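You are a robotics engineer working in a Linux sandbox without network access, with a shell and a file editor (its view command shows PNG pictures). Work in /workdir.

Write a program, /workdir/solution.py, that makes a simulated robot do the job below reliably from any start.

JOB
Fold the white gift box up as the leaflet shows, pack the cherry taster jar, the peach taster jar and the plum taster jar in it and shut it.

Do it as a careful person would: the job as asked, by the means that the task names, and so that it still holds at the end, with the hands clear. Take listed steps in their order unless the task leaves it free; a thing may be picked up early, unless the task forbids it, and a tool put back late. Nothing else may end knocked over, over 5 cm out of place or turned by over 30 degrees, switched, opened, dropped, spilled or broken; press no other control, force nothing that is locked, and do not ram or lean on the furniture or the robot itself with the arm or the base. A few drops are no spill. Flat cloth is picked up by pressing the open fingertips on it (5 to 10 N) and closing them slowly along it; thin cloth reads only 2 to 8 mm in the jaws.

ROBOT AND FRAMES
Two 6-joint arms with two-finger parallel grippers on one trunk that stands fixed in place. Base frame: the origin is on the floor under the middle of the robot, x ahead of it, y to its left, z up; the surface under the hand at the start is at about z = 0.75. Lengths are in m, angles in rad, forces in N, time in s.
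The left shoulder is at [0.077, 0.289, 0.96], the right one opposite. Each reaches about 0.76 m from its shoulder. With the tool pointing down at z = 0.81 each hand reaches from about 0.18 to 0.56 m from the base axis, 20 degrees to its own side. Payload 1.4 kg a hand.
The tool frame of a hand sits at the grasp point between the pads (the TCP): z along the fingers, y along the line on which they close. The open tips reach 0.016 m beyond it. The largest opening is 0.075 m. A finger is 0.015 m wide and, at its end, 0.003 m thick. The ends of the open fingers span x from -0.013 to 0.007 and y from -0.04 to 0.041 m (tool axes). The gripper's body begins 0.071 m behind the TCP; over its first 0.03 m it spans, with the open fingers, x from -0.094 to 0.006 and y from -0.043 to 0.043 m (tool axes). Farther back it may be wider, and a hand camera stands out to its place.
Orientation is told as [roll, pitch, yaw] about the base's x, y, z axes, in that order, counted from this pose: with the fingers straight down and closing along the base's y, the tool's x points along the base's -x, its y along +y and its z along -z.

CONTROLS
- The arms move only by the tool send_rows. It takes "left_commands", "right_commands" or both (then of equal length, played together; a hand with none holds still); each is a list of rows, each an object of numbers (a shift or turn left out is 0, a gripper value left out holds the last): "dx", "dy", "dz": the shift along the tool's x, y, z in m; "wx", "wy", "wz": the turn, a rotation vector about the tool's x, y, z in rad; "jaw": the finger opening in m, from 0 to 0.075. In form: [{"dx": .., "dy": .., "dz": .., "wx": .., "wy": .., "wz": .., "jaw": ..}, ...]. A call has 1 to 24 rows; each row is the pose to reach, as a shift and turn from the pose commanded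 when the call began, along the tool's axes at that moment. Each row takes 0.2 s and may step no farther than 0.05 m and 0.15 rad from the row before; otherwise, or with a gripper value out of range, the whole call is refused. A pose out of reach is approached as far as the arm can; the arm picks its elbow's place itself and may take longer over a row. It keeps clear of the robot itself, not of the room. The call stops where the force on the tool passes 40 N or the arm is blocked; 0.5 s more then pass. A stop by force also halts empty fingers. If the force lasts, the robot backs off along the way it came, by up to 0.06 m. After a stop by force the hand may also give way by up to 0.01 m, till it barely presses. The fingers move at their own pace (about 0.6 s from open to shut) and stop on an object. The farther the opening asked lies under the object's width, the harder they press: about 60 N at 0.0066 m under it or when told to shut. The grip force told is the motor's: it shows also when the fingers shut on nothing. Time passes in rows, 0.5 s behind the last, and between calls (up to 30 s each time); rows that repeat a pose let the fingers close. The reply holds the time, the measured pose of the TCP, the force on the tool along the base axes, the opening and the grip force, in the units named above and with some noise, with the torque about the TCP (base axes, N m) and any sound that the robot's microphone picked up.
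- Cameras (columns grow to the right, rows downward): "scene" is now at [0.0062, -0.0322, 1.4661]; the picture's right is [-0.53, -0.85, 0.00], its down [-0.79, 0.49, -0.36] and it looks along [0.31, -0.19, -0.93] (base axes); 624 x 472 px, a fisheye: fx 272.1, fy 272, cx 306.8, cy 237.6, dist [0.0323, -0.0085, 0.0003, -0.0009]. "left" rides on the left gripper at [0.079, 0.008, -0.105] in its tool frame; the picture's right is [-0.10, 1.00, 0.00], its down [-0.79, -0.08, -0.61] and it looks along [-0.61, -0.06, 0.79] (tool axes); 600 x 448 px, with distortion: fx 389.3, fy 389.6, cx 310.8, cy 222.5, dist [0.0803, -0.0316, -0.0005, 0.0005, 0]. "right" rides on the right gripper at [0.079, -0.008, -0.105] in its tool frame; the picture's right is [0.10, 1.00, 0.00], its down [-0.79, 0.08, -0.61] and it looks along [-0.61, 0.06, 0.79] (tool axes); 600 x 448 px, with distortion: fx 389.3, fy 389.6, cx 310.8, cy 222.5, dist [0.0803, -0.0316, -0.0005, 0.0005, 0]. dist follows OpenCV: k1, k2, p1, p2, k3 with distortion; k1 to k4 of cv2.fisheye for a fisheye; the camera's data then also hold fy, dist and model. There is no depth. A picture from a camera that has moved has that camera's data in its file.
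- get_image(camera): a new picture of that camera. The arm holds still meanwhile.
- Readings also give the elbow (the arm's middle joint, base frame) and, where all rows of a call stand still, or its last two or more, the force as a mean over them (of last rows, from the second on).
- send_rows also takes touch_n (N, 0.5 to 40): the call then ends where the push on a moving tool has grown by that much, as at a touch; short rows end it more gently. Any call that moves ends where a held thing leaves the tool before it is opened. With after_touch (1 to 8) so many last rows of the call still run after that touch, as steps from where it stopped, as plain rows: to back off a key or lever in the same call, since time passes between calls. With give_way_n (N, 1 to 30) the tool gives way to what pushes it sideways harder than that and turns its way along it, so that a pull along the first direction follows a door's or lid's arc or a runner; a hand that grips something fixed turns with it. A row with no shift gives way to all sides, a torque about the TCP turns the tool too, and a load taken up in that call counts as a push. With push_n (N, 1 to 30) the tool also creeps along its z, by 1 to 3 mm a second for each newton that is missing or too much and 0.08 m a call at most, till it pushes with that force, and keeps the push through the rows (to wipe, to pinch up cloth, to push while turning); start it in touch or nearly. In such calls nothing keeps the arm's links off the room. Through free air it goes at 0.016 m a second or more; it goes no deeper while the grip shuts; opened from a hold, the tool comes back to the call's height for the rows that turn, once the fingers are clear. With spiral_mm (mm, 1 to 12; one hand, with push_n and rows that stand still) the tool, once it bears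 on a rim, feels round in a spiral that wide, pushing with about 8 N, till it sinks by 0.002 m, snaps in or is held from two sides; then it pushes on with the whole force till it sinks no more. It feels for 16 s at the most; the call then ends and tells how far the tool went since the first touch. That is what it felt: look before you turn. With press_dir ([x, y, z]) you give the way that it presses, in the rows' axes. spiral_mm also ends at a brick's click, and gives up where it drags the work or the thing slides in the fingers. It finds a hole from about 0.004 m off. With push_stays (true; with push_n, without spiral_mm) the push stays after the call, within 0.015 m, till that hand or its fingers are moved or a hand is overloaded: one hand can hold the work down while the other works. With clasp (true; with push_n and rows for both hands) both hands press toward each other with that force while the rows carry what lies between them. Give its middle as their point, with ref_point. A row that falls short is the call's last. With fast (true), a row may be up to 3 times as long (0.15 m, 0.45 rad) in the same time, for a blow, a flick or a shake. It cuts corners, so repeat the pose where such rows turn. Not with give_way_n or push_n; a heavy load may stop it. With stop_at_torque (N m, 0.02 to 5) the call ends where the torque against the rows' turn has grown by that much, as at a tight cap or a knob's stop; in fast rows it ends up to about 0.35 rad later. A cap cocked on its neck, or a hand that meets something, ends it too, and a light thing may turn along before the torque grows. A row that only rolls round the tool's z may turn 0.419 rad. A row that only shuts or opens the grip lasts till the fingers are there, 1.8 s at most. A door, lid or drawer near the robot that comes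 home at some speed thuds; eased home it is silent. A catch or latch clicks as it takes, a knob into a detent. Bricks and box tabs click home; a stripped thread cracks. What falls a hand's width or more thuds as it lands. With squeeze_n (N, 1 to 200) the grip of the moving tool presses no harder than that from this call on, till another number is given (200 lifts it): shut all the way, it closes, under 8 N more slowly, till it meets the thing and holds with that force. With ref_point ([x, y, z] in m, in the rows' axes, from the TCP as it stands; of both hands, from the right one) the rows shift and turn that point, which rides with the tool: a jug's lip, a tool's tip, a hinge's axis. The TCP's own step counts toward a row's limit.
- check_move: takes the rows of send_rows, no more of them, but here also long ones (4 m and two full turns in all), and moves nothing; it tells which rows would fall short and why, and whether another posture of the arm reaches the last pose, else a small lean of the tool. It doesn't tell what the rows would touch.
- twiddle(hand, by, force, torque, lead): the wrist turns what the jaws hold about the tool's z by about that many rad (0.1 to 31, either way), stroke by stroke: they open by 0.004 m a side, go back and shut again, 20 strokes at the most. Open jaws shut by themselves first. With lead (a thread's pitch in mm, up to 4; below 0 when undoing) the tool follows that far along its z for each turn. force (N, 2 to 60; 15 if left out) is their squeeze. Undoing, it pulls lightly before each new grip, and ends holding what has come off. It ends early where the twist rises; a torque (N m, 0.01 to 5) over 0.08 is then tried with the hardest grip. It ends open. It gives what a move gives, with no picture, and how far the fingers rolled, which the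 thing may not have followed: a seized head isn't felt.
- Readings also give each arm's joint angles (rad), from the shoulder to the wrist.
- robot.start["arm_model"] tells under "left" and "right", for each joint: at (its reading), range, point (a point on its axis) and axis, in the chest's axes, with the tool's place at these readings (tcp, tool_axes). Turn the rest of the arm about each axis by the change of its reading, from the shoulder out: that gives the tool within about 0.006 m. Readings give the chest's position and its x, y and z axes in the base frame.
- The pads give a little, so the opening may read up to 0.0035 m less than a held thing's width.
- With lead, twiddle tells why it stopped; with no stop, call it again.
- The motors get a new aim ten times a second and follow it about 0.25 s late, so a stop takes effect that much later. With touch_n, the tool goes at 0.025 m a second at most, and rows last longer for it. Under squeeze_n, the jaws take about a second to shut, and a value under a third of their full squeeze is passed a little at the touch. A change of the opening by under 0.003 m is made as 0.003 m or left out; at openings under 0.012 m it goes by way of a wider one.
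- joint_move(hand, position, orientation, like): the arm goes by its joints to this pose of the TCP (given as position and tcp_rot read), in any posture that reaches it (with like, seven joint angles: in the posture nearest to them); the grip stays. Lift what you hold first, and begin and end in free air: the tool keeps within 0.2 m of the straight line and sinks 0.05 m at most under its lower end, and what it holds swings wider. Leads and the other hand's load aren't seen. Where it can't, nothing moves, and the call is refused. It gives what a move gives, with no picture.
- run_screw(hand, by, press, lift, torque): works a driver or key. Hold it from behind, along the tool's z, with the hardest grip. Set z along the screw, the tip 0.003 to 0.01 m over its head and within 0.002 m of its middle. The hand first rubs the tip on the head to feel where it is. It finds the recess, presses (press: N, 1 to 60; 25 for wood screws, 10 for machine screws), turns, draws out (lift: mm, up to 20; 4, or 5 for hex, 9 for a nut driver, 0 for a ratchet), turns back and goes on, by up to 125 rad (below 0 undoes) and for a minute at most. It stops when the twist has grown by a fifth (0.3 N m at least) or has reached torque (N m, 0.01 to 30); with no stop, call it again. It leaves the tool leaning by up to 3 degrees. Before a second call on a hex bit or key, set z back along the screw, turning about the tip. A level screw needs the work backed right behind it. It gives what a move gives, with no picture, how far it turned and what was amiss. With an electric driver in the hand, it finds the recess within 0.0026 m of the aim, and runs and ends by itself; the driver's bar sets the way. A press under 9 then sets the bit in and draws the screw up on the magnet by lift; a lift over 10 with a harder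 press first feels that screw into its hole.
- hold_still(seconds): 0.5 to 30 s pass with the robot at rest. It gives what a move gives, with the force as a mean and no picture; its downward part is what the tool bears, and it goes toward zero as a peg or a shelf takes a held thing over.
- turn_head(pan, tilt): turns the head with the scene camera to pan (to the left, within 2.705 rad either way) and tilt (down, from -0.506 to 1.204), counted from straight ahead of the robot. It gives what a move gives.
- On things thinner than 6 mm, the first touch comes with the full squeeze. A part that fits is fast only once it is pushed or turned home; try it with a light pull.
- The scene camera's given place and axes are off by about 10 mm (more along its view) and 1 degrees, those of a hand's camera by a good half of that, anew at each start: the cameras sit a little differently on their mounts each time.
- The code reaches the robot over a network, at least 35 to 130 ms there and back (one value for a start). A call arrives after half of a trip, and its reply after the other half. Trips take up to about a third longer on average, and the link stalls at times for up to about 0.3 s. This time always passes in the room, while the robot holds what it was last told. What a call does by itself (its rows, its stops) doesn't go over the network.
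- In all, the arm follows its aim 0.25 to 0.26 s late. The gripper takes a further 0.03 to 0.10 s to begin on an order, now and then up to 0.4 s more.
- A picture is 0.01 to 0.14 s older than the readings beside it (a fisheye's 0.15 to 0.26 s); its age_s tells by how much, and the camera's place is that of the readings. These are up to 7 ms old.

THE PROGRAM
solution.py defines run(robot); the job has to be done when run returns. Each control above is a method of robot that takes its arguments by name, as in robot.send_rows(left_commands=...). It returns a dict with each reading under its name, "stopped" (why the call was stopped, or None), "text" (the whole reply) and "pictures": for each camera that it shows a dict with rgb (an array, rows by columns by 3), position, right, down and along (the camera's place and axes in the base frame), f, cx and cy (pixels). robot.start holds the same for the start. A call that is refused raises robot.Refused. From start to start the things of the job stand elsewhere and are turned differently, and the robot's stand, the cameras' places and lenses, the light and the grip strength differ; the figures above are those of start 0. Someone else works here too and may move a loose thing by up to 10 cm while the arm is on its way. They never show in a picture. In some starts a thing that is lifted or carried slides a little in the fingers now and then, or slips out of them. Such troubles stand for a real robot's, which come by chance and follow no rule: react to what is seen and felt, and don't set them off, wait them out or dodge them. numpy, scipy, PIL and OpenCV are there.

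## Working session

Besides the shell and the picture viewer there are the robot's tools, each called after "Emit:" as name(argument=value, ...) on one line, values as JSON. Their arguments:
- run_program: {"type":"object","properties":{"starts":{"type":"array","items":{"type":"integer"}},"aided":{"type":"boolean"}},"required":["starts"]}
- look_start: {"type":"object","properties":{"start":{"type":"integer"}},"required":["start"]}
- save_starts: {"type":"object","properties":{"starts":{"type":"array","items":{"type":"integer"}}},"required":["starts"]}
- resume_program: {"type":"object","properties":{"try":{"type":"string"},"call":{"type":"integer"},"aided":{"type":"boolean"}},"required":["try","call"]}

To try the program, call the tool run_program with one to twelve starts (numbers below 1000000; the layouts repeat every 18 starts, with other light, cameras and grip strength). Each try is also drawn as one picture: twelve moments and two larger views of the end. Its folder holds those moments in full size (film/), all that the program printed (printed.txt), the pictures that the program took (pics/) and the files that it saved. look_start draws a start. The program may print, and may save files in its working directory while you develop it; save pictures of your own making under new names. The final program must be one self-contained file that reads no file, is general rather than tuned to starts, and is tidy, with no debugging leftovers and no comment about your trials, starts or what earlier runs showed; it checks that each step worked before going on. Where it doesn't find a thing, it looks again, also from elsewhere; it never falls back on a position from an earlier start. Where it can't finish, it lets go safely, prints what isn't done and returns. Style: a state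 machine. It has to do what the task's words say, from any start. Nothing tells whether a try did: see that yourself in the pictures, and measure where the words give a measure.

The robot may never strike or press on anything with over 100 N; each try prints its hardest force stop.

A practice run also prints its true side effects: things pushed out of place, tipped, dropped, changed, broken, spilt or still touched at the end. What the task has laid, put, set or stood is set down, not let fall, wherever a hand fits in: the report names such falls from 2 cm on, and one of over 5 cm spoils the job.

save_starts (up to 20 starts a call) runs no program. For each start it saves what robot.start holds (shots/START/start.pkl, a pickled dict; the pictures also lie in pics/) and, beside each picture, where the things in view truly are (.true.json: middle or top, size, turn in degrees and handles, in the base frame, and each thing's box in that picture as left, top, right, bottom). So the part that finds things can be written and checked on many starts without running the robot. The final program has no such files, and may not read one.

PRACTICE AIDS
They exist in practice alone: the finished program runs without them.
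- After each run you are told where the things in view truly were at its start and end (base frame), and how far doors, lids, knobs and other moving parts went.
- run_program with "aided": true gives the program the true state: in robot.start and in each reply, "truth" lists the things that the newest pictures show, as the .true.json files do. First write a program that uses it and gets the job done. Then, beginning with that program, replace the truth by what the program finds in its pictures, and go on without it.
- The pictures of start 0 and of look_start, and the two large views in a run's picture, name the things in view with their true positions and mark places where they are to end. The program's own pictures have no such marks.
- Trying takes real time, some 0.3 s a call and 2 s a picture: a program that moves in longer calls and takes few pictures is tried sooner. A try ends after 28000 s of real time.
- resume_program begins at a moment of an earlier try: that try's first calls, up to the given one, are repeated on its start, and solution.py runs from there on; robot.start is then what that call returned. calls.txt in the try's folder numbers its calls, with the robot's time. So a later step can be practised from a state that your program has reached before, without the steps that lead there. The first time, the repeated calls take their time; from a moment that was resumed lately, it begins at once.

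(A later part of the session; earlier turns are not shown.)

View /workdir/view/a.png

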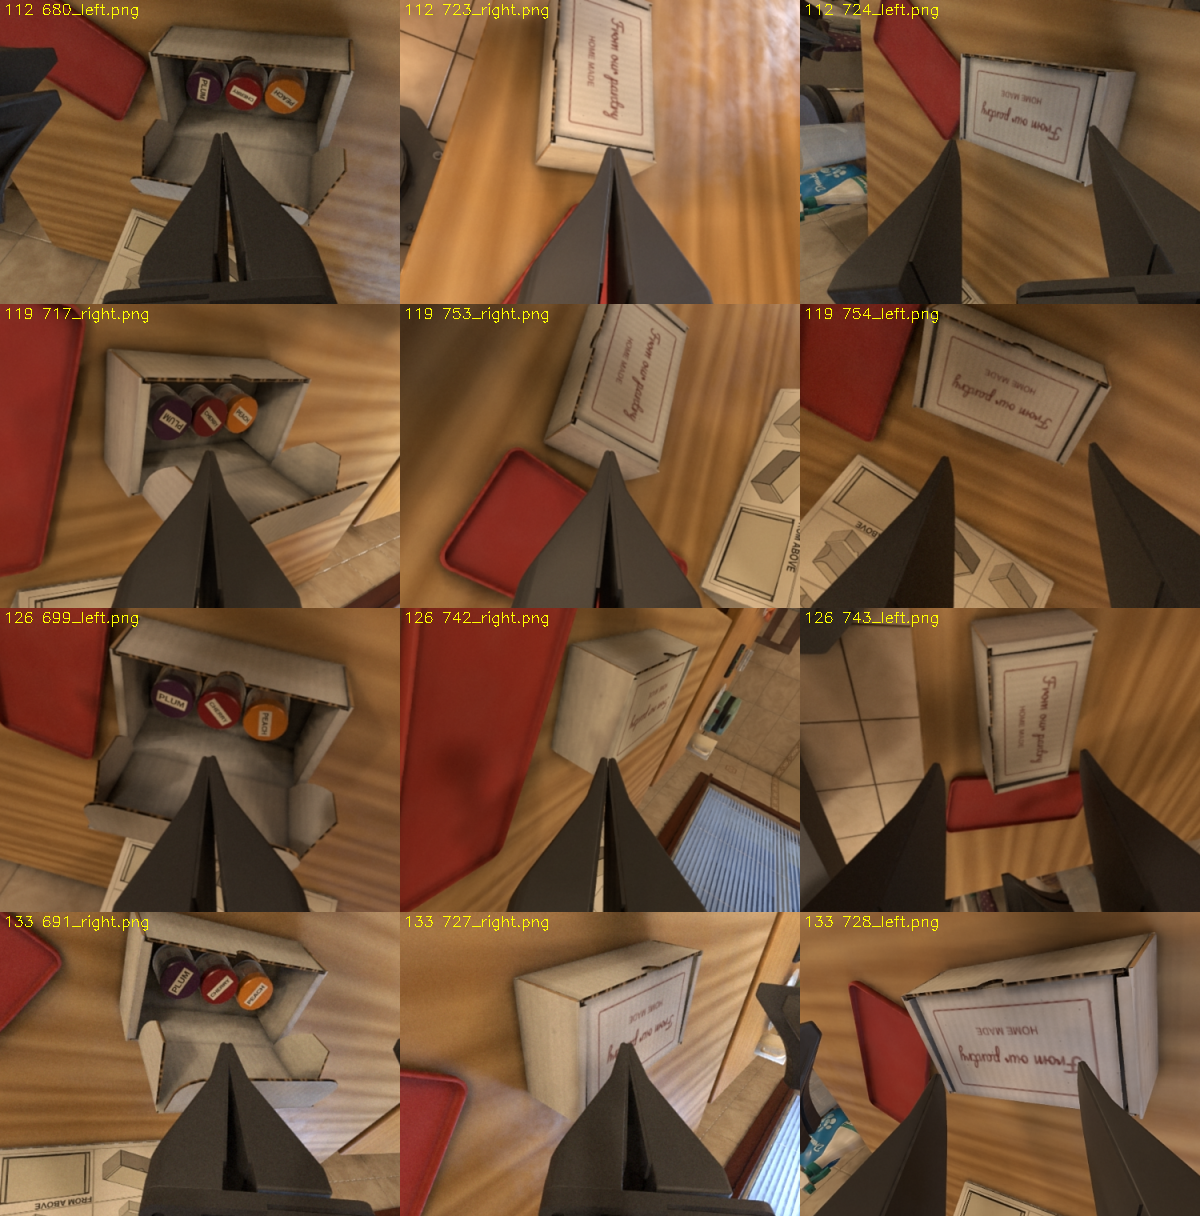

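```bash
cd /workdir; cp final_081.py solution.py; cat src/cell.py
```

```text
# ---------------------------------------------------------------- the robot at its table

class Cell:
    """The robot at its table, and what it knows of the things there."""

    def __init__(self, robot):
        self.rig = Rig(robot)
        self.arms = self.rig.arms
        self.box = Box(on_table(0, 0, 0))
        self.table = self.tray = self.leaflet = self.wanted = None
        self.jars, self.barred, self.palettes = {}, [], {arm: Palette() for arm in self.arms + [None]}

    @property
    def waiting_jars(self):
        feet = [foot for name, foot in self.jars.items() if name != self.wanted]
        return [Slab(*foot[:2], 0, 0, 0, foot[2] - TABLE + JAR_HEIGHT, JAR_RADIUS) for foot in feet]

    @property
    def things(self):
        """What the hands and the box must keep clear of."""
        return [thing for thing in (self.tray, self.leaflet) if thing] + self.waiting_jars

    def inside_table(self, pts):
        """How far inside the table's near and right edges points lie."""
        return rotate(inv(self.table), pts - self.table[:3, 3])[..., :2].min(-1)

    def bare(self, pts):
        """Which points at the table's level are sure to be on the table and before the leaflet."""
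        before_leaflet = apply(self.leaflet.back, pts)[:, 0] < -self.leaflet.half[0] - 0.01
        return (self.inside_table(pts) > 0.01) & before_leaflet & (norm(pts[:, :2]) < 0.9)

    def seat_room(self, seats):
        """The room that the box would have on some seats, from other things and from the table's edge."""
        pts = apply(seats, self.box.local().rim())
        clear, inside_edge = gap_among(pts, ROBOT_BODY + self.things), self.inside_table(pts[..., :4, :])
        return np.concatenate([clear / (15 * MM), inside_edge / (20 * MM)], -1)

    def seat_lack(self, seats):
        """What speaks against seats for the box: their distance, their lack of room, and that no way led to one like them."""
        away = lambda seat: np.c_[seats[:, :2, 3] - seat[:2, 3], 0.22 * (seats[:, :2, 0] - seat[:2, 0])]
        far, barred = away(self.box.seat()) / 0.15, [7 - norm(away(seat)) / (10 * MM) for seat in self.barred]
        return np.column_stack([far, -far, lack(self.seat_room(seats)), *barred])

    def path_to(self, goal):
        """Places, close behind one another, that lead the box to a seat and round what lies between."""
        start = place_of(self.box.seat())
        way = np.r_[goal[:2, 3] - start[:2], wrap(heading(goal) - start[2])]
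        detours = vec(*np.mgrid[-10:11, -10:11] * 15 * MM, 0).reshape(-1, 3)
        places = start + np.linspace(0, 1, 25)[:, None, None] * way + detours
        bends, totals = (norm(detours[:, None] - detours) / (10 * MM)) ** 2, [1e9 * norm(detours)]
        for options in places[1:]:
            cost = 3 * cost_of(lack(self.seat_room(on_table(*options.T)))) + (norm(detours) / (30 * MM)) ** 2
            totals.append((totals[-1] + bends).min(1) + cost)
        chosen = [norm(detours).argmin()]
        for total in totals[-2::-1]:
            chosen.insert(0, (total + bends[chosen[0]]).argmin())
        return places[np.arange(len(places)), chosen]

    def plan_move(self, goal):
        """A plan that takes the box to a seat, or as far toward it as the hands can at once; or None."""
        seat, path = self.box.seat(), self.path_to(goal)
        spin = abs(path[-1, 2] - path[0, 2])
        for share in np.array([1, 0.5, 0.25]) / max(1, spin / (1.0 if self.box["back"] < 35 else 2.2)):
            stops = path[np.linspace(0, share * (len(path) - 1), 4 + int(share * spin)).round().astype(int)]
            passed = stops[:-1] + np.linspace(0, 1, 8)[:, None, None] * np.diff(stops, axis=0)
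            gaps = gap_among(apply(on_table(*passed.reshape(-1, 3).T), self.box.local().rim()), self.waiting_jars).min(1)
            if gaps.min() > min(8 * MM, gaps[0] - 2 * MM):
                for motions in move_jobs(self.box, list(inv(seat) @ on_table(*stops.T))):
                    choice = Job(self, *motions).best()
                    if choice.room > (0.15 if self.barred else 0.4):
                        return choice

    # Moving

    def travel(self, arm, goal, jaw=None, keep_other=True):
        """Bring an arm to joint angles through free air."""
        jaw, arm.trim = arm.jaw if jaw is None else jaw, np.zeros(6)
        for _ in range(3):
            self.rig.settle(arm)
            if abs(arm.aims[:6] + arm.bend(goal) - goal).max() < 1e-3 and arm.jaw == jaw:
                return
            way = route(arm, goal, jaw, self.rig.other(arm), self.box, self.things)
            if way is None and not keep_other:
                self.park(self.rig.other(arm))
                return self.travel(arm, goal, jaw)
            if way is None:
                raise Trouble("no free way for the %s arm" % arm.side)
            self.rig.move(arm, way, [arm.jaw, jaw, jaw])
            if abs(arm.q - goal).max() < 0.04:
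                return
            arm.astray = True
        raise Trouble("the %s arm is held up" % arm.side)

    def upper_first(self):
        return sorted(self.arms, key=lambda arm: -arm.tool[2, 3])

    def park(self, *arms):
        for arm in arms:
            side = np.sign(arm.chain.point[0, 1])
            self.travel(arm, arm.solve(pose(turn(side * 0.6 * EZ) @ DOWN, [0.25, side * 0.43, TABLE + 0.24]))[0])

    def back_out(self, arm, jaw):
        """Let go where the hand is, and draw it back along its fingers as far as the arm reaches."""
        q, leeway = arm.solve(backed(arm.tool, np.linspace(0, 70 * MM, 8)))
        jaw, arm.trim = 0 if arm.laden else max(jaw, arm.gap), np.zeros(6)
        self.rig.move(arm, arm.q, jaw, rest=3)
        self.rig.move(arm, q[:max(1, int(np.cumprod(leeway > 0).sum()))], jaw, speed=0.08)

    def joints(self, choice):
        return [arm.solve(self.box.seat() @ np.array([key.T for key in keys]))[0] for arm, keys in zip(choice.arms, choice.keys)]

    def approach(self, choice):
        """Bring the hand that begins a plan to its first key; gives its arm."""
        joints, (first, second) = self.joints(choice), choice.arms
        if len(joints) == 1 or room_between(both_balls(first, joints[0], WIDE), standing(second)).min() < 1.5:
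            self.park(second)
        hand = min(moments(choice.keys)[0])
        self.travel(choice.arms[hand], joints[hand][0], choice.keys[hand][0].jaw, keep_other=False)
        return choice.arms[hand]

    def perform(self, choice):
        """Play a plan's keys; after a stop the hands let go and back out."""
        seat, joints, begun = self.box.seat(), self.joints(choice), []

        def manner(moment):
            hand, i = min(moment.items())
            pace = choice.keys[hand][i].pace
            return list(moment), pace, i == 0, i * bool(pace["rest"])

        try:
            for (hands, pace, arriving, _), group in groupby(moments(choice.keys), manner):
                group, motions = list(group), {}
                for hand in hands:
                    arm, steps = choice.arms[hand], [moment[hand] for moment in group]
                    keys = [choice.keys[hand][i] for i in steps]
                    if arriving:
                        self.travel(arm, joints[hand][0], keys[0].jaw)
                        begun.append(hand)
                    else:
                        motions[arm] = joints[hand][steps], [key.jaw for key in keys], np.array([key.load(seat) for key in keys])
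                if motions and not self.rig.move_together(motions, **pace) and self.rig.reply["stopped"]:
                    raise Trouble("a move was stopped: %s" % self.rig.reply["stopped"])
                if keys[-1].box:
                    self.box = keys[-1].box.at(seat @ keys[-1].box.T)
        except Trouble:
            for hand in sorted(begun, reverse=True):
                self.back_out(choice.arms[hand], choice.keys[hand][-1].jaw)
            raise

    # Looking

    def clear_postures(self, arm, targets, distance):
        """Postures in free air from which a hand's camera points at one of some targets."""
        q = viewpoints(arm, targets, distance, len(targets))
        side = np.sign(arm.chain.point[0, 1]) * (balls(arm, q, arm.jaw)[:, :OUTER, 1] - targets[:, 1].mean())
        q = q[np.argsort(side.min(1) < -0.05, kind="stable")[:max(30, min(200, (side.min(1) > -0.05).sum()))]]
        q = q[free_room(arm, q, arm.jaw, self.rig.other(arm), self.box, self.things).min(1) > 4]
        return q[np.argsort(norm((q - arm.q) * JOINT_WEIGHTS) + RANDOM.random(len(q)))]

    def viewpoint(self, arm, names, states):
        """A posture from which a hand's camera shows much of the box in some states, and of some panels above all; or None."""
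        targets = self.box.spot("floor", 0, 15, 30) + 0.02 * RANDOM.normal(size=(4000, 3))
        q = self.clear_postures(arm, targets, (0.28, 0.38))[:40]
        fingers = Sight(arm.lens, arm.tool @ arm.mount, np.c_[balls(arm, arm.q, arm.gap), RADII])
        weights = np.array([3 if p.name in names else 0.5 for p in PANELS])

        def edges(box, q):
            panels = edge_rows(box.at(self.box.T), fingers, arm.tool_at(q) @ arm.mount)[0]
            return np.bincount(panels, minlength=len(PANELS))

        return max(q, key=lambda q: sum(weights @ np.sqrt(edges(box, q)) for box in states), default=None)

    def shapes(self, arms):
        """Pictures from some hands and from the head, ready for finding the box."""
        return [Shape(self.rig.sight(arm), self.bare, self.palettes[arm]) for arm in arms + [None]]

    def glance(self, names, states):
        """Bring the free hands to where they see the box well, and take pictures."""
        looking = []
        for arm in self.upper_first():
            goal = None if arm.laden else self.viewpoint(arm, names, states)
            if goal is None:
                self.park(arm)
            else:
                self.travel(arm, goal, keep_other=bool(looking))
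                looking.append(arm)
        return self.shapes(looking)

    def level_at(self, p):
        """The point under p on the table, on the tray or on the box's floor."""
        within = lambda seat, half: (abs(apply(inv(seat), p)[:2]) < half).all()
        height = 4 * MM * within(self.tray.seat, self.tray.half) or CARD * within(self.box.seat(), [0.09, 0.05])
        return np.r_[p[:2], TABLE + height]

    def survey_table(self):
        """Find the blank, the tray, the table's edges, the leaflet and the jars with the scene camera; gives the blank's seat."""
        def sure(what, least, share, seat):
            if share < least:
                raise Trouble("the %s isn't in view" % what)
            return seat

        self.park(*self.arms[::-1])
        sight = self.rig.sight()
        blank, tray = sure("blank", 0.5, *find_blank(sight)), sure("tray", 0.5, *find_tray(sight))
        self.table = sure("table", 0.3, *find_table(sight, blank, tray))
        foot = sure("leaflet", 0.5, *find_leaflet(sight, self.table))
        self.tray = Slab(*tray[:2, 3], heading(tray), *TRAY[:2], TRAY[2])
        self.leaflet = Slab(*apply(foot, [LEAFLET[1] / 2, 0, 0])[:2], heading(foot), *LEAFLET[[1, 0, 2]], lean=0.42)
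        self.jars = {name: find_jar(sight, name, self.level_at(tray[:3, 3]), 0.16)[1] for name in LIDS}
        return blank

    def calibrate(self):
        """Learn the arms' and cameras' errors from pictures of the flat blank."""
        survey = Survey(self.arms, self.box)
        for arm in self.arms:
            arm.error = Arm.USUAL.copy()
            target = apply(self.box.T, RANDOM.uniform([-0.1, -0.03, 0], [0.1, 0.12, 0], (5000, 3)))
            q = viewpoints(arm, target, (0.24, 0.33), len(target))
            q = q[free_room(arm, q, WIDE, self.rig.other(arm), self.box, self.things).min(1) > 4]
            if len(q) < 14:
                raise Trouble("the %s camera can't be brought over the blank" % arm.side)
            chosen = [q[norm(q - np.median(q, 0)).argmin()]]
            while len(chosen) < 14:
                chosen.append(q[norm((q[:, None] - chosen) * JOINT_WEIGHTS).min(1).argmax()])
            for goal in chosen:
                self.travel(arm, goal, WIDE)
                sight = self.rig.sight(arm)
                if survey.add(arm, sight):
                    Shape(sight, self.bare, self.palettes[arm]).teach(survey.box)
                    if len(survey.shots[arm]) in (1, 3):
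                        survey.solve()
                if len(survey.shots[arm]) == 9:
                    break
            if len(survey.shots[arm]) < 5:
                raise Trouble("the %s camera doesn't find the blank" % arm.side)
            survey.solve()
            survey.add_fingertips(arm)
            self.park(arm)
        survey.solve()
        sight = self.rig.sight()
        if apart(find_blank(sight)[1], self.box.T) > 15 * MM:
            raise Trouble("the blank was moved while it was measured")
        self.box = survey.box
        result = fit(self.box, [sight], np.zeros(6), np.zeros(len(PANELS)), [np.repeat([0.02, 0.015], 3)], (12, 8, 4, 3, 2))
        self.rig.scene_error, sight.T = difference(result.cameras[0], sight.view.T), result.cameras[0]
        Shape(sight, self.bare, self.palettes[None]).teach(self.box)
```

```bash
cd /workdir; cat src/main.py
```

```text
# ---------------------------------------------------------------- the job, step by step

class Step:
    """A piece of folding: when it is due, how it is done, the angles that it should leave, and seats that suit both arms.

    Its seat has to suit the jobs ahead as well, and a step that latches a tab should end with a click.
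    """

    def __init__(self, title, due, job, outcome, seats, tries=5, ahead=lambda box: [], latches=False):
        self.title, self.due, self.job, self.outcome, self.seats = title, due, job, outcome, seats
        self.tries, self.ahead, self.latches = tries, ahead, latches


def side_wall(side, angles):
    return dict(zip([(name, side) for name in ("outer", "top", "inner")], angles))


def latched(side):
    """The angles that a latched side wall holds."""
    return {**side_wall(side, (90, 86, 94)), ("front ear", side): 89.5, ("back ear", side): 89.5, "front": 90, "back": 90}


def rolled(box, side):
    return box["outer", side] > 78 and box["top", side] + box["inner", side] > 155


def eared(box):
    return max(box[name, side] for name in ("front ear", "back ear") for side in (1, -1)) > 40


SIDES = {1: "right", -1: "left"}
PANS = 0.15, 0.15, 0.4, -0.1, 0.15
WORKSPACE = vec(0.43, -0.03, 0)
SLOTS = np.array([0, -44, 44]) * MM
# Where in their reach (x, y, yaw in degrees) the two arms have most room for each kind of work.
FRONT_SEATS = [(0.40, 0.11, 20), (0.39, 0.12, -150)]
BACK_SEATS = [(0.39, 0.05, 25), (0.40, 0.14, -155)]
EAR_SEATS = [(0.385, 0.11, -88)]
ROLL_SEATS = {1: [(0.37, 0.09, -74)], -1: [(0.40, -0.02, -86)]}
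LID_SEATS = [(0.395, 0.0, -86), (0.39, 0.05, -122)]
JAR_SEATS = [(0.40, 0.03, -128), (0.40, 0.05, -55)]


def ear_step(wall, side):
    ear = (wall + " ear", side)
    return Step("fold the %s %s in" % (SIDES[side], ear[0]), lambda box: box[ear] < 76 and not rolled(box, side),
                lambda box: ear_job(box, wall, side), {ear: 88}, EAR_SEATS)


def tilt_step(side):
    return Step("raise the %s side wall" % SIDES[side], lambda box: box["outer", side] < 14,
                lambda box: tilt_job(box, side), {("outer", side): 21}, EAR_SEATS)


def roll_step(side):
    return Step("roll the %s side wall over" % SIDES[side], lambda box: not rolled(box, side),
                lambda box: roll_job(box, side), latched(side), ROLL_SEATS[side], tries=8, latches=True)


def wing_step(side):
    return Step("fold the %s wing" % SIDES[side], lambda box: box["lid"] < 40 and box["wing", side] < 52,
                lambda box: wing_job(box, side), {("wing", side): 67}, LID_SEATS)


def crimp_step(side):
    return Step("crease the %s wing" % SIDES[side], lambda box: box["lid"] < 40 and box["wing", side] < 84,
                lambda box: crimp_wing_job(box, side), {("wing", side): 88}, LID_SEATS)


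FOLDING = [
    Step("lift the floor off the table", lambda box: box["front"] < 14 and box["back"] < 5, pry_job, {"back": 8}, FRONT_SEATS,
         tries=7, ahead=lambda box: [raise_front_job(pried(box))]),
    Step("raise the front wall", lambda box: box["front"] < 14, raise_front_job, {"front": 25}, FRONT_SEATS, tries=6),
    Step("raise the back wall", lambda box: box["back"] < 35, raise_back_job, {"back": 48}, BACK_SEATS),
    Step("crease the front wall", lambda box: box["front"] < (60 if eared(box) else 80), crease_front_job,
         {"front": 87, ("front ear", 1): -14, ("front ear", -1): -14}, FRONT_SEATS),
    Step("crease the back wall", lambda box: box["back"] < (55 if eared(box) else 76), crease_back_job,
         {"back": 85, ("back ear", 1): -7, ("back ear", -1): -7}, [(0.45, 0.11, -14), (0.49, 0.06, -155)]),
    *[ear_step(wall, side) for side in SIDES for wall in ("front", "back")],
    *map(tilt_step, SIDES), *map(roll_step, SIDES)]

SHUTTING = [
    *map(wing_step, SIDES),
    Step("fold the tuck", lambda box: box["lid"] < 40 and box["tuck"] < 28, tuck_job, {"tuck": 39}, LID_SEATS),
    Step("crease the tuck", lambda box: box["lid"] < 40 and box["tuck"] < 58, crimp_tuck_job, {"tuck": 70}, LID_SEATS),
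    *map(crimp_step, SIDES),
    Step("shut the lid", lambda box: box["lid"] < 85, shut_job,
         {"lid": 90, "tuck": 89, ("wing", 1): 89, ("wing", -1): 89}, LID_SEATS)]


class State(Enum):
    SURVEY = auto()
    CALIBRATE = auto()
    INSPECT = auto()
    PLAN = auto()
    RESEAT = auto()
    FOLD = auto()
    SEEK_JAR = auto()
    PICK_JAR = auto()
    PLACE_JAR = auto()
    RECOVER = auto()
    FINISH = auto()
    END = auto()


class Packer(Cell):
    """The state machine: each state is a method that does one thing and names the next state."""

    def __init__(self, robot):
        super().__init__(robot)
        self.calibrated, self.packed, self.clicked, self.counts = False, {}, set(), Counter()
        self.step = self.choice = self.pickup = None
        self.loose, self.others, self.goals = [], [], {}

    def run(self, state=State.SURVEY):
        while state is not State.END:
            state = self.advance(state)
        left = self.left()
        print("Not done: " + "; ".join(left) if left else "The box is folded, packed and shut.")

    def advance(self, state):
        """Carry out one state; trouble leads to recovery, and trouble that keeps coming to the finish."""
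        try:
            return getattr(self, "on_" + state.name.lower())()
        except (Trouble, self.rig.robot.Refused) as trouble:
            print("%s: %s" % (state.name.lower(), trouble))
            if state is State.FINISH:
                return State.END
            return State.FINISH if self.worn_out(str(trouble), 6) or self.worn_out("troubles", 25) else State.RECOVER

    def due(self, steps):
        """Those of some steps that are still to do; a tab that wasn't heard to click is pressed a few more times."""
        unheard = lambda step: step.latches and step not in self.clicked and self.counts[step] < 4
        untried = lambda step: step in SHUTTING and not self.counts[step]
        return [step for step in steps if step.due(self.box) or unheard(step) or untried(step)]

    def left(self):
        """What is still to do."""
        titles = lambda steps: [step.title for step in self.due(steps)]
        return titles(FOLDING) + ["pack the %s jar" % name for name in LIDS if name not in self.packed] + titles(SHUTTING)

    def worn_out(self, what, most):
        """Count one more attempt at something; tells whether that was one too many."""
        self.counts[what] += 1
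        return self.counts[what] > most

    def disturbed(self, shapes):
        """Whether some pictures speak against the box's known place; after two alarms in a row the close looks are trusted."""
        if stays(shapes, self.box) or self.worn_out("alarms", 2):
            del self.counts["alarms"]
        return "alarms" in self.counts

    def on_survey(self):
        """Find the things on the table; if that keeps failing, the head looks from other pans."""
        self.rig.scene_error = np.zeros(6)
        if self.worn_out("surveys", len(PANS)):
            return State.FINISH
        self.rig.take(self.rig.robot.turn_head(pan=PANS[self.counts["surveys"] - 1], tilt=1.2))
        self.box = Box(self.survey_table())
        return State.CALIBRATE

    def on_calibrate(self):
        """Calibrate on the flat blank, and find the other things again with the corrected scene camera."""
        self.calibrate()
        self.survey_table()
        self.calibrated = True
        return State.PLAN

    def spreads(self, box, wide):
        """How far each crease may be from what is expected of it."""
        spread = {p.name: 18 if wide else 8 if abs(box[p.name]) > 3 else 2.5 for p in PANELS[1:]}
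        spread["lid"] = max(spread["lid"], 6 * (box["back"] > 30))
        for step in self.clicked:
            spread.update(dict.fromkeys(step.outcome, 1.5))
        spread.update(dict.fromkeys(self.loose, 55))
        return np.r_[1e-3, list(spread.values())] * DEG

    def overlook(self, expected, spread):
        """The box as the scene camera shows it, if need be with the arms out of the way; else as it is expected."""
        for anywhere in (False, True):
            if anywhere:
                self.park(*self.upper_first())
            result = locate(self.shapes([]), expected, spread, self.others, anywhere)
            if result.share > 0.45 and result.found.sum() > 25:
                return result.box
        return expected

    def on_inspect(self):
        """Look at the box, from the head and then from new places with the hands, until the pictures agree on its state."""
        expected, lost = self.box.folded({name: angle for step in self.clicked for name, angle in step.outcome.items()}), True
        for attempt in range(6):
            spread = self.spreads(expected, attempt > 2 or self.counts[self.step] > 1)
            if lost:
                self.box = self.overlook(expected, spread)
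            shapes = self.glance(self.loose, [self.box] + self.others[:1])
            result = locate(shapes, expected.at(self.box.T), spread, self.others + [self.box], attempt > 1)
            lost = result.share < 0.45
            if not lost:
                self.box = result.box
            if result.share > 0.6 - 0.03 * attempt and (attempt > 1 or all(map(result.shows, self.loose[:1]))):
                for shape in shapes:
                    shape.teach(self.box)
                self.loose, self.others = [], []
                return State.PLAN
        raise Trouble("the box can't be made out")

    def delivery(self):
        """A free place on the box's floor for the next jar, clear of wings and tuck, and how far aside of it to lower it."""
        taken = np.array([foot[0] for foot in self.packed.values()] + [1.0])
        x = next((x for x in SLOTS if abs(taken - x).min() > 25 * MM), SLOTS[-1])
        neighbour = taken[abs(taken - x).argmin()]
        clearance = (50 + 3 * self.counts["drops", self.wanted]) * MM - abs(x - neighbour)
        return vec(x, -4 * MM, CARD), np.sign(x - neighbour) * np.clip(clearance, 0, 14 * MM)

    def way_to(self, motions, seats, picky=False):
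        """The best plan for some motions: where the box is or, if that is poor, on a seat that is much better."""
        job = Job(self, *motions)
        here = job.best()
        if not seats or here.good and not picky:
            return here
        far = job.best([(x, y, yaw * DEG) for x, y, yaw in seats], np.array([0.08, 0.1, 0.45]))
        if far.room < 0.3:
            far = cheapest(far, job.best([(0.4, 0.12, yaw) for yaw in (-2.4, -0.8, 0.8, 2.4)], np.array([0.14, 0.18, 0.9])))
        here = cheapest(here, job.brought_here(far))
        cheaper = far.cost + 3 < 0.7 * here.cost and far.room > min(here.room, 0.4)
        roomier = far.good and not here.good and far.room > here.room + 0.12
        return far if roomier or cheaper and (picky or not here.good) else here

    def on_plan(self):
        """Find the next piece of work and a way to do it, where the box is or on a better seat."""
        self.wanted, self.step = None, next(iter(self.due(FOLDING + SHUTTING)), None)
        if self.step not in FOLDING and len(self.packed) < len(LIDS):
            self.wanted = next(name for name in LIDS if name not in self.packed)
            title, seats, picky = "pack the %s jar" % self.wanted, JAR_SEATS, False
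            if any(arm.laden for arm in self.arms):
                jobs, state = [[Ferry(self.box, None, *self.delivery(), (self.pickup.x[0],) * 2)]], State.PLACE_JAR
            else:
                jobs, state = [[Ferry(self.box, self.jars[self.wanted], *self.delivery())]], State.PICK_JAR
        elif self.step:
            title, seats, picky, state = self.step.title, self.step.seats, self.counts[self.step] > 1, State.FOLD
            look_ahead = self.counts["moves", title] < 5 and not self.counts[self.step]
            jobs = (self.step.ahead(self.box) if look_ahead else []) + [self.step.job(self.box)]
        else:
            return State.FINISH
        for motions in jobs:
            self.choice = self.way_to(motions, self.goals.get(title, seats) if self.counts["moves", title] < 9 else [], picky)
            if apart(self.choice.seat, self.box.seat()) > MM:
                self.goals[title] = [place_of(self.choice.seat) / [1, 1, DEG]]
                self.counts["moves", title] += 1
                return State.RESEAT
        self.barred = []
        if self.choice.room < 0:
            raise Trouble("no way to " + title)
        return state

    def on_reseat(self):
        """Move the box toward the seat that the next piece of work needs; a seat that it can't reach is barred."""
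        self.wanted = None
        choice = self.plan_move(self.choice.seat)
        if choice is None:
            self.barred, self.goals = self.barred + [self.choice.seat], {}
            return State.PLAN
        if not self.disturbed(self.shapes([self.approach(choice)])):
            self.perform(choice)
        return State.INSPECT

    def on_fold(self):
        """Play the planned step, unless the box has been moved meanwhile."""
        step, before, clicks = self.step, self.box, self.rig.clicks
        if self.disturbed(self.shapes([self.approach(self.choice)])):
            return State.INSPECT
        if self.worn_out(step, step.tries):
            return State.FINISH
        self.clicked.discard(step)
        self.loose, self.others = list(step.outcome), [before] + part_way(before, step.outcome)
        try:
            self.perform(self.choice)
        finally:
            self.box = before.folded(step.outcome)
            if step.latches and self.rig.clicks > clicks:
                self.clicked.add(step)
                self.loose, self.others = [], []
        return State.INSPECT

    def see_jar(self, sight, around, span):
        """Whether a picture shows the wanted jar near a place; then its foot is noted."""
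        score, foot = find_jar(sight, self.wanted, self.level_at(around), span)
        if score > 0.18:
            self.jars[self.wanted] = find_jar(sight, self.wanted, self.level_at(foot), 0.04)[1]
        return score > 0.18

    def in_box(self):
        """Count the wanted jar as packed if it was last seen standing in the box."""
        foot = apply(inv(self.box.seat()), self.jars[self.wanted])
        if (abs(foot[:2]) < [0.075, 0.04]).all():
            self.packed[self.wanted] = foot
            del self.jars[self.wanted]
        return self.wanted in self.packed

    def on_seek_jar(self):
        """Look for the wanted jar all over the table, and then from close by at the likely places."""
        if self.worn_out(("searches", self.wanted), 6):
            return State.FINISH
        self.park(*self.upper_first())
        last, sight = self.jars[self.wanted], self.rig.sight()
        if not self.see_jar(sight, last, 0.14):
            self.see_jar(sight, WORKSPACE, 0.36)
        for place in (self.jars[self.wanted], self.box.T[:3, 3], last, (last + self.box.T[:3, 3]) / 2):
            arm = self.arms[int(place[1] < 0.1)]
            q = self.clear_postures(arm, place + 0.02 * RANDOM.normal(size=(4000, 3)), (0.25, 0.33))
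            if len(q):
                self.travel(arm, min(q, key=lambda q: (arm.tool_at(q) @ arm.mount)[2, 2]), keep_other=False)
                if self.see_jar(self.rig.sight(arm), place, 0.14):
                    self.in_box()
                    return State.INSPECT
        return State.SEEK_JAR

    def on_pick_jar(self):
        """Look at the jar from just above it, take it and check the grip."""
        choice, planned = self.choice, self.jars[self.wanted]
        arm = self.approach(choice)
        if not self.see_jar(self.rig.sight(arm), planned, 0.06):
            return State.SEEK_JAR
        if self.worn_out(("picks", self.wanted), 8):
            return State.FINISH
        if norm(self.jars[self.wanted] - planned) > 15 * MM:
            return State.PLAN
        self.pickup = Choice(Job(self, Ferry(self.box, self.jars[self.wanted], None)), choice.arms, choice.x, choice.cost)
        self.perform(self.pickup)
        arm.laden = holds_jar(arm)
        return State.PLAN if arm.laden else State.SEEK_JAR

    def on_place_jar(self):
        """Check the grip and the box's place, stand the jar in the box and look whether it is there."""
        arm, slot = self.approach(self.choice), apply(self.box.seat(), self.delivery()[0])
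        arm.laden = holds_jar(arm)
        if not arm.laden:
            return State.SEEK_JAR
        if self.disturbed(self.shapes([arm])):
            return State.INSPECT
        self.counts["drops", self.wanted] += 1
        self.perform(self.choice)
        arm.laden, self.jars[self.wanted] = False, slot
        return State.PLAN if self.see_jar(self.rig.sight(arm), slot, 0.05) and self.in_box() else State.SEEK_JAR

    def on_recover(self):
        """Get the hands out of whatever went wrong, and look again."""
        for arm in self.upper_first():
            arm.laden = arm.laden and holds_jar(arm)
            try:
                self.park(arm)
            except Trouble:
                self.back_out(arm, arm.jaw)
        return State.INSPECT if self.calibrated else State.SURVEY

    def on_finish(self):
        """Put back a jar that is still held, and take the hands away."""
        for arm in self.arms:
            if arm.laden:
                keys = Job(self, Ferry(self.box, self.jars[self.wanted], None)).keys(np.r_[self.pickup.x[:-3], 0, 0, 0])[0][::-1]
                q = arm.solve(on_table(0, 0, 0) @ np.array([key.T for key in keys]))[0]
                self.travel(arm, q[0], keep_other=False)
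                for goal, key in zip(q[1:], keys[1:]):
                    self.rig.move(arm, goal, key.jaw, speed=0.05, rest=4)
                arm.laden = False
        self.park(*self.upper_first())
        return State.END


def holds_jar(arm):
    return 33 * MM < arm.gap < 48 * MM


def part_way(box, outcome):
    """States in which a step may leave a side flap that it didn't get home."""
    sides = [name[1] for name in outcome if name[0] == "inner"]
    curls = [(0, 0), (15, 15), (28, 38), (41, 63), (60, 70), (95, 65)]
    return [box.folded(side_wall(side, (outer, *curl))) for side in sides for outer in range(10, 91, 10) for curl in curls]


def run(robot):
    Packer(robot).run()
```

```bash
cd /workdir; cat src/jobs.py; sed -n 1,215p src/motions.py
```

```text
# ---------------------------------------------------------------- the motions that make up each piece of work

LID_PARTS = ("lid", "tuck") + WINGS
ALONG_WALL = (-80, 80)


def pry_job(box):
    """Hold the back wall down and lift the front edge, so that a finger can get under the front wall."""
    return Press(box, "back", ALONG_WALL, (60, 100), vec(0, -3, -21)), Pry(box, 10.5)


def pried(box):
    """The flat box as it will lie after prying."""
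    lifted = box.folded({"back": 9}).flat("back")
    return lifted.at(box.seat() @ lifted.T)


def raise_front_job(box):
    return (Press(box, "floor", ALONG_WALL, (-25, 10), vec(0, -2, -21)),
            Sweep(box, "front", [ALONG_WALL, (-105, -98)], [ALONG_WALL, (-102, -98)], 70, early=True))


def raise_back_job(box):
    return (Press(box, "floor", ALONG_WALL, (-30, 20), -20 * EZ),
            Sweep(box, "back", [(-100, 100), (170, 258)], [(-75, 75), (140, 250)], 110, touched=LID_PARTS))


def crease_back_job(box):
    """Take the lid and lead the back wall far past upright, so that it stands when it has sprung back."""
    way = (80, 2, 0.7, 3), (105, 2, 1.3, 5), (130, 2, 0.8, 7.5), (153, -3, 0.3, 10), (125, 0, 0.5, 3), (90, 2, 0, 1)
    stops = []
    for back, lid, along, down in way:
        state = box.flat().folded({"back": back, "lid": lid})
        stops.append((state, vec(0, -along, -down), state.spot("lid", 0, 126, 0), 12 * (down == 10)))
    return (Pinch(box, LID_PARTS, (-110, 110), (180, 210), (-np.pi, 0), stops),)


def crease_front_job(box):
    return (Press(box, "floor", ALONG_WALL, (12, 32), vec(0, -3.5, -21)),
            Sweep(box, "front", [ALONG_WALL, (-105, -98)], [ALONG_WALL, (-99, -94)], 168, 2.2))


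def ear_job(box, wall, side):
    return Press(box, "floor", ALONG_WALL, (-35, 35), -20 * EZ), Stroke(box, (wall + " ear", side), 160)


def pinch_front(box, states, downs, xs=(-72, 72)):
    stops = [(state, -down * EZ, None, 0) for state, down in zip(states, downs)]
    return (Pinch(box, ("front",), xs, (-92, -80), (0.6, np.pi - 0.6), stops),)


def pinch_side(box, side, states):
    behind = tuple((name, side) for name in ("top", "inner", "front ear", "back ear"))
    ways = np.pi * (side > 0) + np.sort(side * np.array([0.2, -0.8]))
    stops = [(state, -0.5 * EZ, None, 0) for state in states]
    return (Pinch(box, (("outer", side),), sorted((side * 138, side * 144)), (-38, -15), ways, stops, behind=behind),)


def move_jobs(box, stops):
    """Ways to take the box through some seats: a flat one is dragged, a limp one lifted, a stiff one slid."""
    flat = box.flat()
    if box["back"] < 35:
        return [(Drag(box, stops), Drag(box, stops))]
    if min(box["outer", 1], box["outer", -1]) > 80:
        states = [flat.at(stop) for stop in stops]
        return [pinch_front(box, states, [0.5] * len(stops)), pinch_side(box, 1, states), pinch_side(box, -1, states)]
    states = [flat.at(raised(stop, 28 * MM)) for stop in stops]
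    if box["front"] < 60:
        states = [(state, 0 * EZ, None, 0) for state in states] + [(flat.at(stops[-1]), -EZ, None, 0)]
        return [(Pinch(box, LID_PARTS, (-110, 110), (150, 250), (-np.pi, 0), states),)]
    states += [flat.at(stops[-1]).folded({"front": a}) for a in (90, 86)]
    return [pinch_front(box, states, [0] * len(stops) + [1.5, 1.5])]


def tilt_job(box, side):
    """Take the front wall and tip the box onto a side flap, so that the table folds the flap up."""
    outer = ("outer", side)
    angles = list(np.linspace(box[outer], 62, 4)[1:]) + [30]
    states = [box.folded({outer: a, "front": 86}).flat(outer) for a in angles]
    states += [box.folded({outer: 30, "front": a}).flat() for a in (90, 86)]
    return pinch_front(box, states, [3.5, 4, 4.5, 1, 1, 1], sorted((side * 25, side * 72)))


def roll_job(box, side):
    """Hold the box by its lid, with the back wall upright, and roll a side flap over the ears."""
    held = lambda back, lid: box.flat().folded({"back": back, "lid": lid})
    stops = [(held(88, 8), vec(0, -0.5, -2), None, 0), (held(90, -3), vec(0, -2.2, -14), None, 0)]
    hold = Pinch(box, LID_PARTS, sorted((-side * 80, side * 10)), (135, 197), (-np.pi, 0), stops, holds=True)
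    return hold, Roll(held(90, -8), side)


def press_side(box, side, force, ys=(-30, 30)):
    return Press(box, ("top", side), (side * 158.5,) * 2, ys, -force * EZ, lying=False)


def wing_job(box, side):
    """Hold the far side wall down, take a wing and fold it past upright."""
    wing, flat = ("wing", side), box.flat()
    stops = [(flat.folded({wing: a}), -1.5 * EZ, None, 10 * (a > 110)) for a in (40, 80, 115, 70) if a > min(box[wing], 65)]
    ways = sorted((-np.pi / 2, -np.pi / 2 - side * 1.9))
    return press_side(box, -side, 12), Pinch(box, (wing,), sorted((side * 102, side * 122)), (150, 185), ways, stops)


def tuck_job(box, most=72):
    """Take the tuck and fold it part way."""
    stops = []
    for lid, tuck in ((13, 20), (16, 45), (16, most), (7, 0.6 * most)):
        state = box.flat().folded({"lid": lid, "tuck": tuck})
        stops += [(state, -3 * (lid > 10) * EZ, None, 10 * (tuck == most))] * int(tuck > min(box["tuck"], 40))
    return (Pinch(box, ("tuck",), (-68, 68), (228, 254), (-np.pi, 0), stops),)


def crimp_tuck_job(box):
    return (Crimp(box, "tuck"),)


def crimp_wing_job(box, side):
    return press_side(box, -side, 19, (-15, 15)), Crimp(box, ("wing", side), 152 if box["wing", side] < 76 else 160)


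def shut_job(box):
    return (Shut(box),)


# ---------------------------------------------------------------- motions of one hand at the box

LEAN, ROLL = (-1.0, 1.0), (-4.0, 4.0)
TURN = [LEAN, LEAN, ROLL]
HOVER = 7 * MM
READY, HOLD, WORK, LEAVE = 0, 10, 20, 30
WINGS = ("wing", 1), ("wing", -1)


def raised(T, height):
    return shifted(T, height * EZ)


class Motion:
    """A family of ways for a hand: the bounds of its numbers and, for given numbers, its keys, flaws and rooms."""
    laden = False

    def flaws(self, *numbers):
        return []

    def rooms(self, *numbers):
        return []

    def strain(self, *all_keys):
        return []


def inside(names, x, y):
    """How far, in millimetres, a place on the flat blank lies within one of some panels."""
    return -np.min([PANELS[INDEX[name]].beyond(np.array([x, y]) * MM) for name in names], 0) / MM


class Press(Motion):
    """The shut fingertips push a panel down: a lying one on the table, or one whose outer face is up on what bears it."""

    def __init__(self, box, panel, xs, ys, force, lying=True):
        self.now, self.box, self.panel, self.force = box.local(), box.flat(panel if lying else "floor"), panel, force
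        self.height, self.narrow = (7 if lying else -4), panel[0] == "top"
        self.bounds = [xs, ys] + TURN

    def keys(self, x, y, *turned):
        R = tool_turn(*turned)
        T = placed(R, self.box.spot(self.panel, x, y, self.height))
        touch = raised(placed(R, self.now.spot(self.panel, x, y, self.height)), MM)
        above = backed(touch, 35 * MM)
        return [Key(HOLD, above, 0, self.now), Key(HOLD, touch, 0, self.now, rest=int(self.narrow), exact=self.narrow),
                Key(HOLD + 1, T, 0, self.box, self.force, speed=0.06, rest=2), Key(LEAVE, T, 0, None), Key(LEAVE, above, 0, None)]

    def flaws(self, x, y, lean_x, lean_y, roll):
        return [1.5 * lean_x, 1.5 * lean_y] + [5 * lean_x, 3 * lean_y, 4 * np.sin(roll)] * self.narrow

    def strain(self, held, work=()):
        """How the other hand's push tends to spin the box about this hold."""
        hold, borne = apply(held[2].T, TIP), 12 * MM * norm(self.force)
        return [np.cross(apply(key.T, TIP) - hold, key.force)[..., 2] / borne for key in work]


class Drag(Motion):
    """One of two hands that press lightly on the lying card and slide it over the table; they go on by what it lags."""
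    LAG = 12 * MM

    def __init__(self, box, stops):
        self.now, self.box, self.stops = box.local(), box.flat(), stops
        self.lying = [p.name for p, corners in zip(PANELS, self.box.corners()) if corners[:, 2].max() < CARD]
        self.bounds = [(-0.21, 0.21), (-0.1, 0.25)] + TURN * 2

    def keys(self, x, y, *turned):
        start, end = np.array(turned[:3]), np.array(turned[3:])
        tips = [rotate(stop, vec(x, y, HOVER)) + stop[:3, 3] for stop in self.stops]
        length = norm(np.diff(tips, axis=0)).sum(0)[..., None]
        tips.append(tips[-1] + unit(tips[-1] - tips[-2]) * length * (0.12 + self.LAG / (length + self.LAG)))
        poses = [placed(tool_turn(*start + t * (end - start)), tip) for t, tip in zip(np.linspace(0, 1, len(tips)), tips)]
        boxes = [self.box.at(stop) for stop in self.stops + self.stops[-1:]]
        keys = [Key(READY, backed(poses[0], 50 * MM), 0, self.now), Key(HOLD, poses[0], 0, boxes[0], -8 * EZ, speed=0.06, rest=1)]
        for T, box, way in zip(poses[1:], boxes[1:], np.diff(tips, axis=0)):
            keys.append(Key(WORK, T, 0, box, 2 * way / (norm(way)[..., None] + 5 * MM) - 8 * EZ, speed=0.07))
        return keys + [Key(WORK, T, 0, box, -5 * EZ, rest=1), Key(LEAVE, T, 0, box), Key(LEAVE, backed(T, 50 * MM), 0, box)]

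    def flaws(self, x, y, *turned):
        return [turned[i] for i in (0, 1, 3, 4)] + [0.5 * (turned[2] - turned[5])]

    def rooms(self, x, y, *turned):
        return [inside(self.lying, x / MM, y / MM) / 15]

    def strain(self, one, other):
        return [np.minimum(norm(apply(one[1].T, TIP) - apply(other[1].T, TIP)) - 0.21, 0) / 0.03]


class Pry(Motion):
    """A finger's pad pushes on the front wall's cut edge and lifts it by friction, turning the floor about the back crease."""
    JAW, LEAN = 40 * MM, 9 * DEG

    def __init__(self, box, push):
        self.states, self.push = [box.folded({"back": a}).flat("back") for a in (0, 10, 21, 32, 44)], push
        self.bounds = [(-78, 78), (0.02, 0.25), (-1, 1)]

    def keys(self, x, heel, flip):
        R, pad = tool_turn(heel * np.sign(flip), self.LEAN, np.pi * (flip < 0)), vec(0, -np.sign(flip) * self.JAW / 2, TIP[2])
        at = lambda box, beyond: placed(R, box.spot("front", x, -112.4 - beyond, 0) + HOVER * EZ, pad)
        flat, last, touched = self.states[0], self.states[-1], ("front",)
        outside, edge = at(flat, 12), at(flat, 0)
        keys = [Key(WORK, raised(outside, 30 * MM), self.JAW, flat),
                Key(WORK, outside, self.JAW, flat, -4.5 * EZ, speed=0.06, rest=1),
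                Key(WORK, edge, self.JAW, flat, [0, 5, -6], touched, speed=0.04),
                Key(WORK, edge, self.JAW, flat, [0, self.push, -5], touched, speed=0.04)]
        for box in self.states[1:]:
            keys.append(Key(WORK, at(box, 0), self.JAW, box, rotate(box.T, [0, self.push, -0.5]), touched, speed=0.04))
        return keys + [Key(WORK, at(last, 12), self.JAW, last, speed=0.08)]

    def flaws(self, x, heel, flip):
        return [5 * (heel - 0.1)]

    def rooms(self, x, heel, flip):
        return [(abs(x) - 14) / 7]


class Sweep(Motion):
    """The shut fingertips push on a panel's outer face and turn it about its crease; the long lid they also lead back."""

    def __init__(self, box, crease, start, end, angle, press=1.0, touched=(), early=False):
        self.now, self.box, self.crease, self.press = box.local(), box.flat(), crease, press
        self.early, self.touched = early, (crease,) + touched
        first = max(box[crease] + 5, 25)
        self.states = [self.box.folded({crease: a}) for a in np.linspace(first, angle, int((angle - first) / 36) + 2)]
        self.bounds = start + TURN + end + TURN

    def keys(self, *numbers):
        k = INDEX[self.crease]
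        start, end = np.array(numbers[:5]), np.array(numbers[5:])
        keys = self.entry(*start)
        for box, t in zip(self.states, np.linspace(0, 1, len(self.states))):
            x, y, *turned = np.r_[start[:2] + t * t * (end - start)[:2], start[2:] + t * (end - start)[2:]]
            R, normal, out = tool_turn(*turned), box.frames[k, :3, 2], rotate(box.frames[k], PANELS[k].out)
            wedge = np.clip(-R[..., 2] @ normal, 0, 0.7)[..., None]
            push = PANELS[k].moment / ((vec(x, y, 0) * MM - PANELS[k].pivot) @ PANELS[k].out)[..., None]
            T = placed(R, box.spot(self.crease, x, y, -4))
            stage = HOLD + 1 if self.early and t == 0 else WORK
            keys.append(Key(stage, T, 0, box, push * (normal - wedge * out) * (1 if t else 0.6), self.touched, speed=0.08))
        if self.crease == "back":
            away = [Key(WORK, key.T, 0, key.box, touched=key.touched) for key in keys[-2::-1]]
        else:
            away = [Key(WORK, backed(T, 20 * MM), 0, box, touched=self.touched), Key(WORK, backed(T, 75 * MM), 0, box)]
        return keys + [Key(WORK, T, 0, box, normal * push * self.press, self.touched, rest=5, dwell=12 * (self.press > 1))] + away

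    def entry(self, x, y, *turned):
        """The way behind the panel, along the fingers."""
        box, stage = (self.now, READY) if self.early else (self.box, WORK)
        R = tool_turn(*turned)
        inside = box.spot(self.crease, x, y, -18)
        inside[..., 2] = np.maximum(inside[..., 2], HOVER)
        T = placed(R, inside)
        return [Key(stage, backed(T, 50 * MM), 0, box), Key(stage, backed(T, 20 * MM), 0, box, speed=0.08),
                Key(stage, T, 0, box, speed=0.08)]

    def flaws(self, *numbers):
        return [0.5 * (a - b) for a, b in zip(numbers[2:5], numbers[7:])]

    def rooms(self, *numbers):
        start, end = np.array(numbers[:2]), np.array(numbers[5:7])
        notch = [(x * np.sign(start[0]) - 14) / 8 for x in (start[0], end[0])] * (self.crease == "front")
        return notch + [inside(self.touched, *start + t * (end - start)) / 4 + 1 * (t > 0) for t in np.linspace(0, 1, 5)]


class Stroke(Motion):
    """The shut fingertips lead an ear round near its end.

    They begin low down, where its wall yields least, and rise to lift it over the floor.
    """
    LEVER = 40

    def __init__(self, box, ear, angle):
        self.box, self.ear = box.flat(), ear
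        self.states = [self.box.folded({ear: a}) for a in np.linspace(box[ear] + 5, angle, int((angle - box[ear]) / 28) + 2)]
        self.bounds = [(11, 16)] + TURN * 2

    def keys(self, height, *turned):
        k, start, end = INDEX[self.ear], np.array(turned[:3]), np.array(turned[3:])

        def at(box, t, gap):
            y = np.sign(PANELS[k].outline[0, 1]) * (51.5 + height + np.interp(box[self.ear], (-10, 70), (0, 8)))
            return placed(tool_turn(*start + t * (end - start)), box.spot(self.ear, self.ear[1] * (89.6 + self.LEVER), y, -gap))

        T, touch = at(self.box, 0, 17), dict(touched=(self.ear,), depth=12 * MM, speed=0.07)
        keys = [Key(WORK, backed(T, 60 * MM), 0, self.box), Key(WORK, backed(T, 25 * MM), 0, self.box, **touch),
                Key(WORK, T, 0, self.box, **touch)]
        for box, t in zip(self.states, np.linspace(0, 1, len(self.states))):
            T, push = at(box, t, 6), box.frames[k, :3, 2] * PANELS[k].moment / (self.LEVER * MM)
            keys.append(Key(WORK, T, 0, box, push * min(0.4 + 3 * t, 1), **touch))
        away = at(box, 1, 10)
        return keys + [Key(WORK, T, 0, box, push, rest=2, **touch), Key(WORK, away, 0, box, **touch),
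                       Key(WORK, raised(away, 30 * MM), 0, box, **touch), Key(WORK, raised(away, 65 * MM), 0, box)]

    def flaws(self, height, *turned):
        return [(height - 11) / 3] + [0.4 * (a - b) for a, b in zip(turned[:3], turned[3:])]


class Pinch(Motion):
    """The fingers take a panel by its faces and lead it through some states of the box.

    Each stop is a state, a force, the point where that acts (None: at the fingers) and how long to stay.
    In a double wall, further panels lie behind the one that is taken.
    """
    OPEN, REACH = 26 * MM, 85 * MM

    def __init__(self, box, panels, xs, ys, ways, stops, holds=False, behind=()):
        self.now, self.panels, self.stops, self.holds, self.behind = box.local(), panels, stops, holds, behind
        self.bounds = [xs, ys, ways, (-1, 1)]

    def keys(self, x, y, way, flip):
        along, across = vec(np.cos(way), np.sin(way), 0), vec(0, 0, np.sign(flip))
        grip = pose(np.stack([np.cross(across, along), across, along], -1), vec(x, y, 4.7 if self.behind else 1.5) * MM)
        at = lambda box: box.frames[INDEX[self.panels[0]]] @ grip
        held = dict(touched=self.panels + self.behind, depth=self.REACH)
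```

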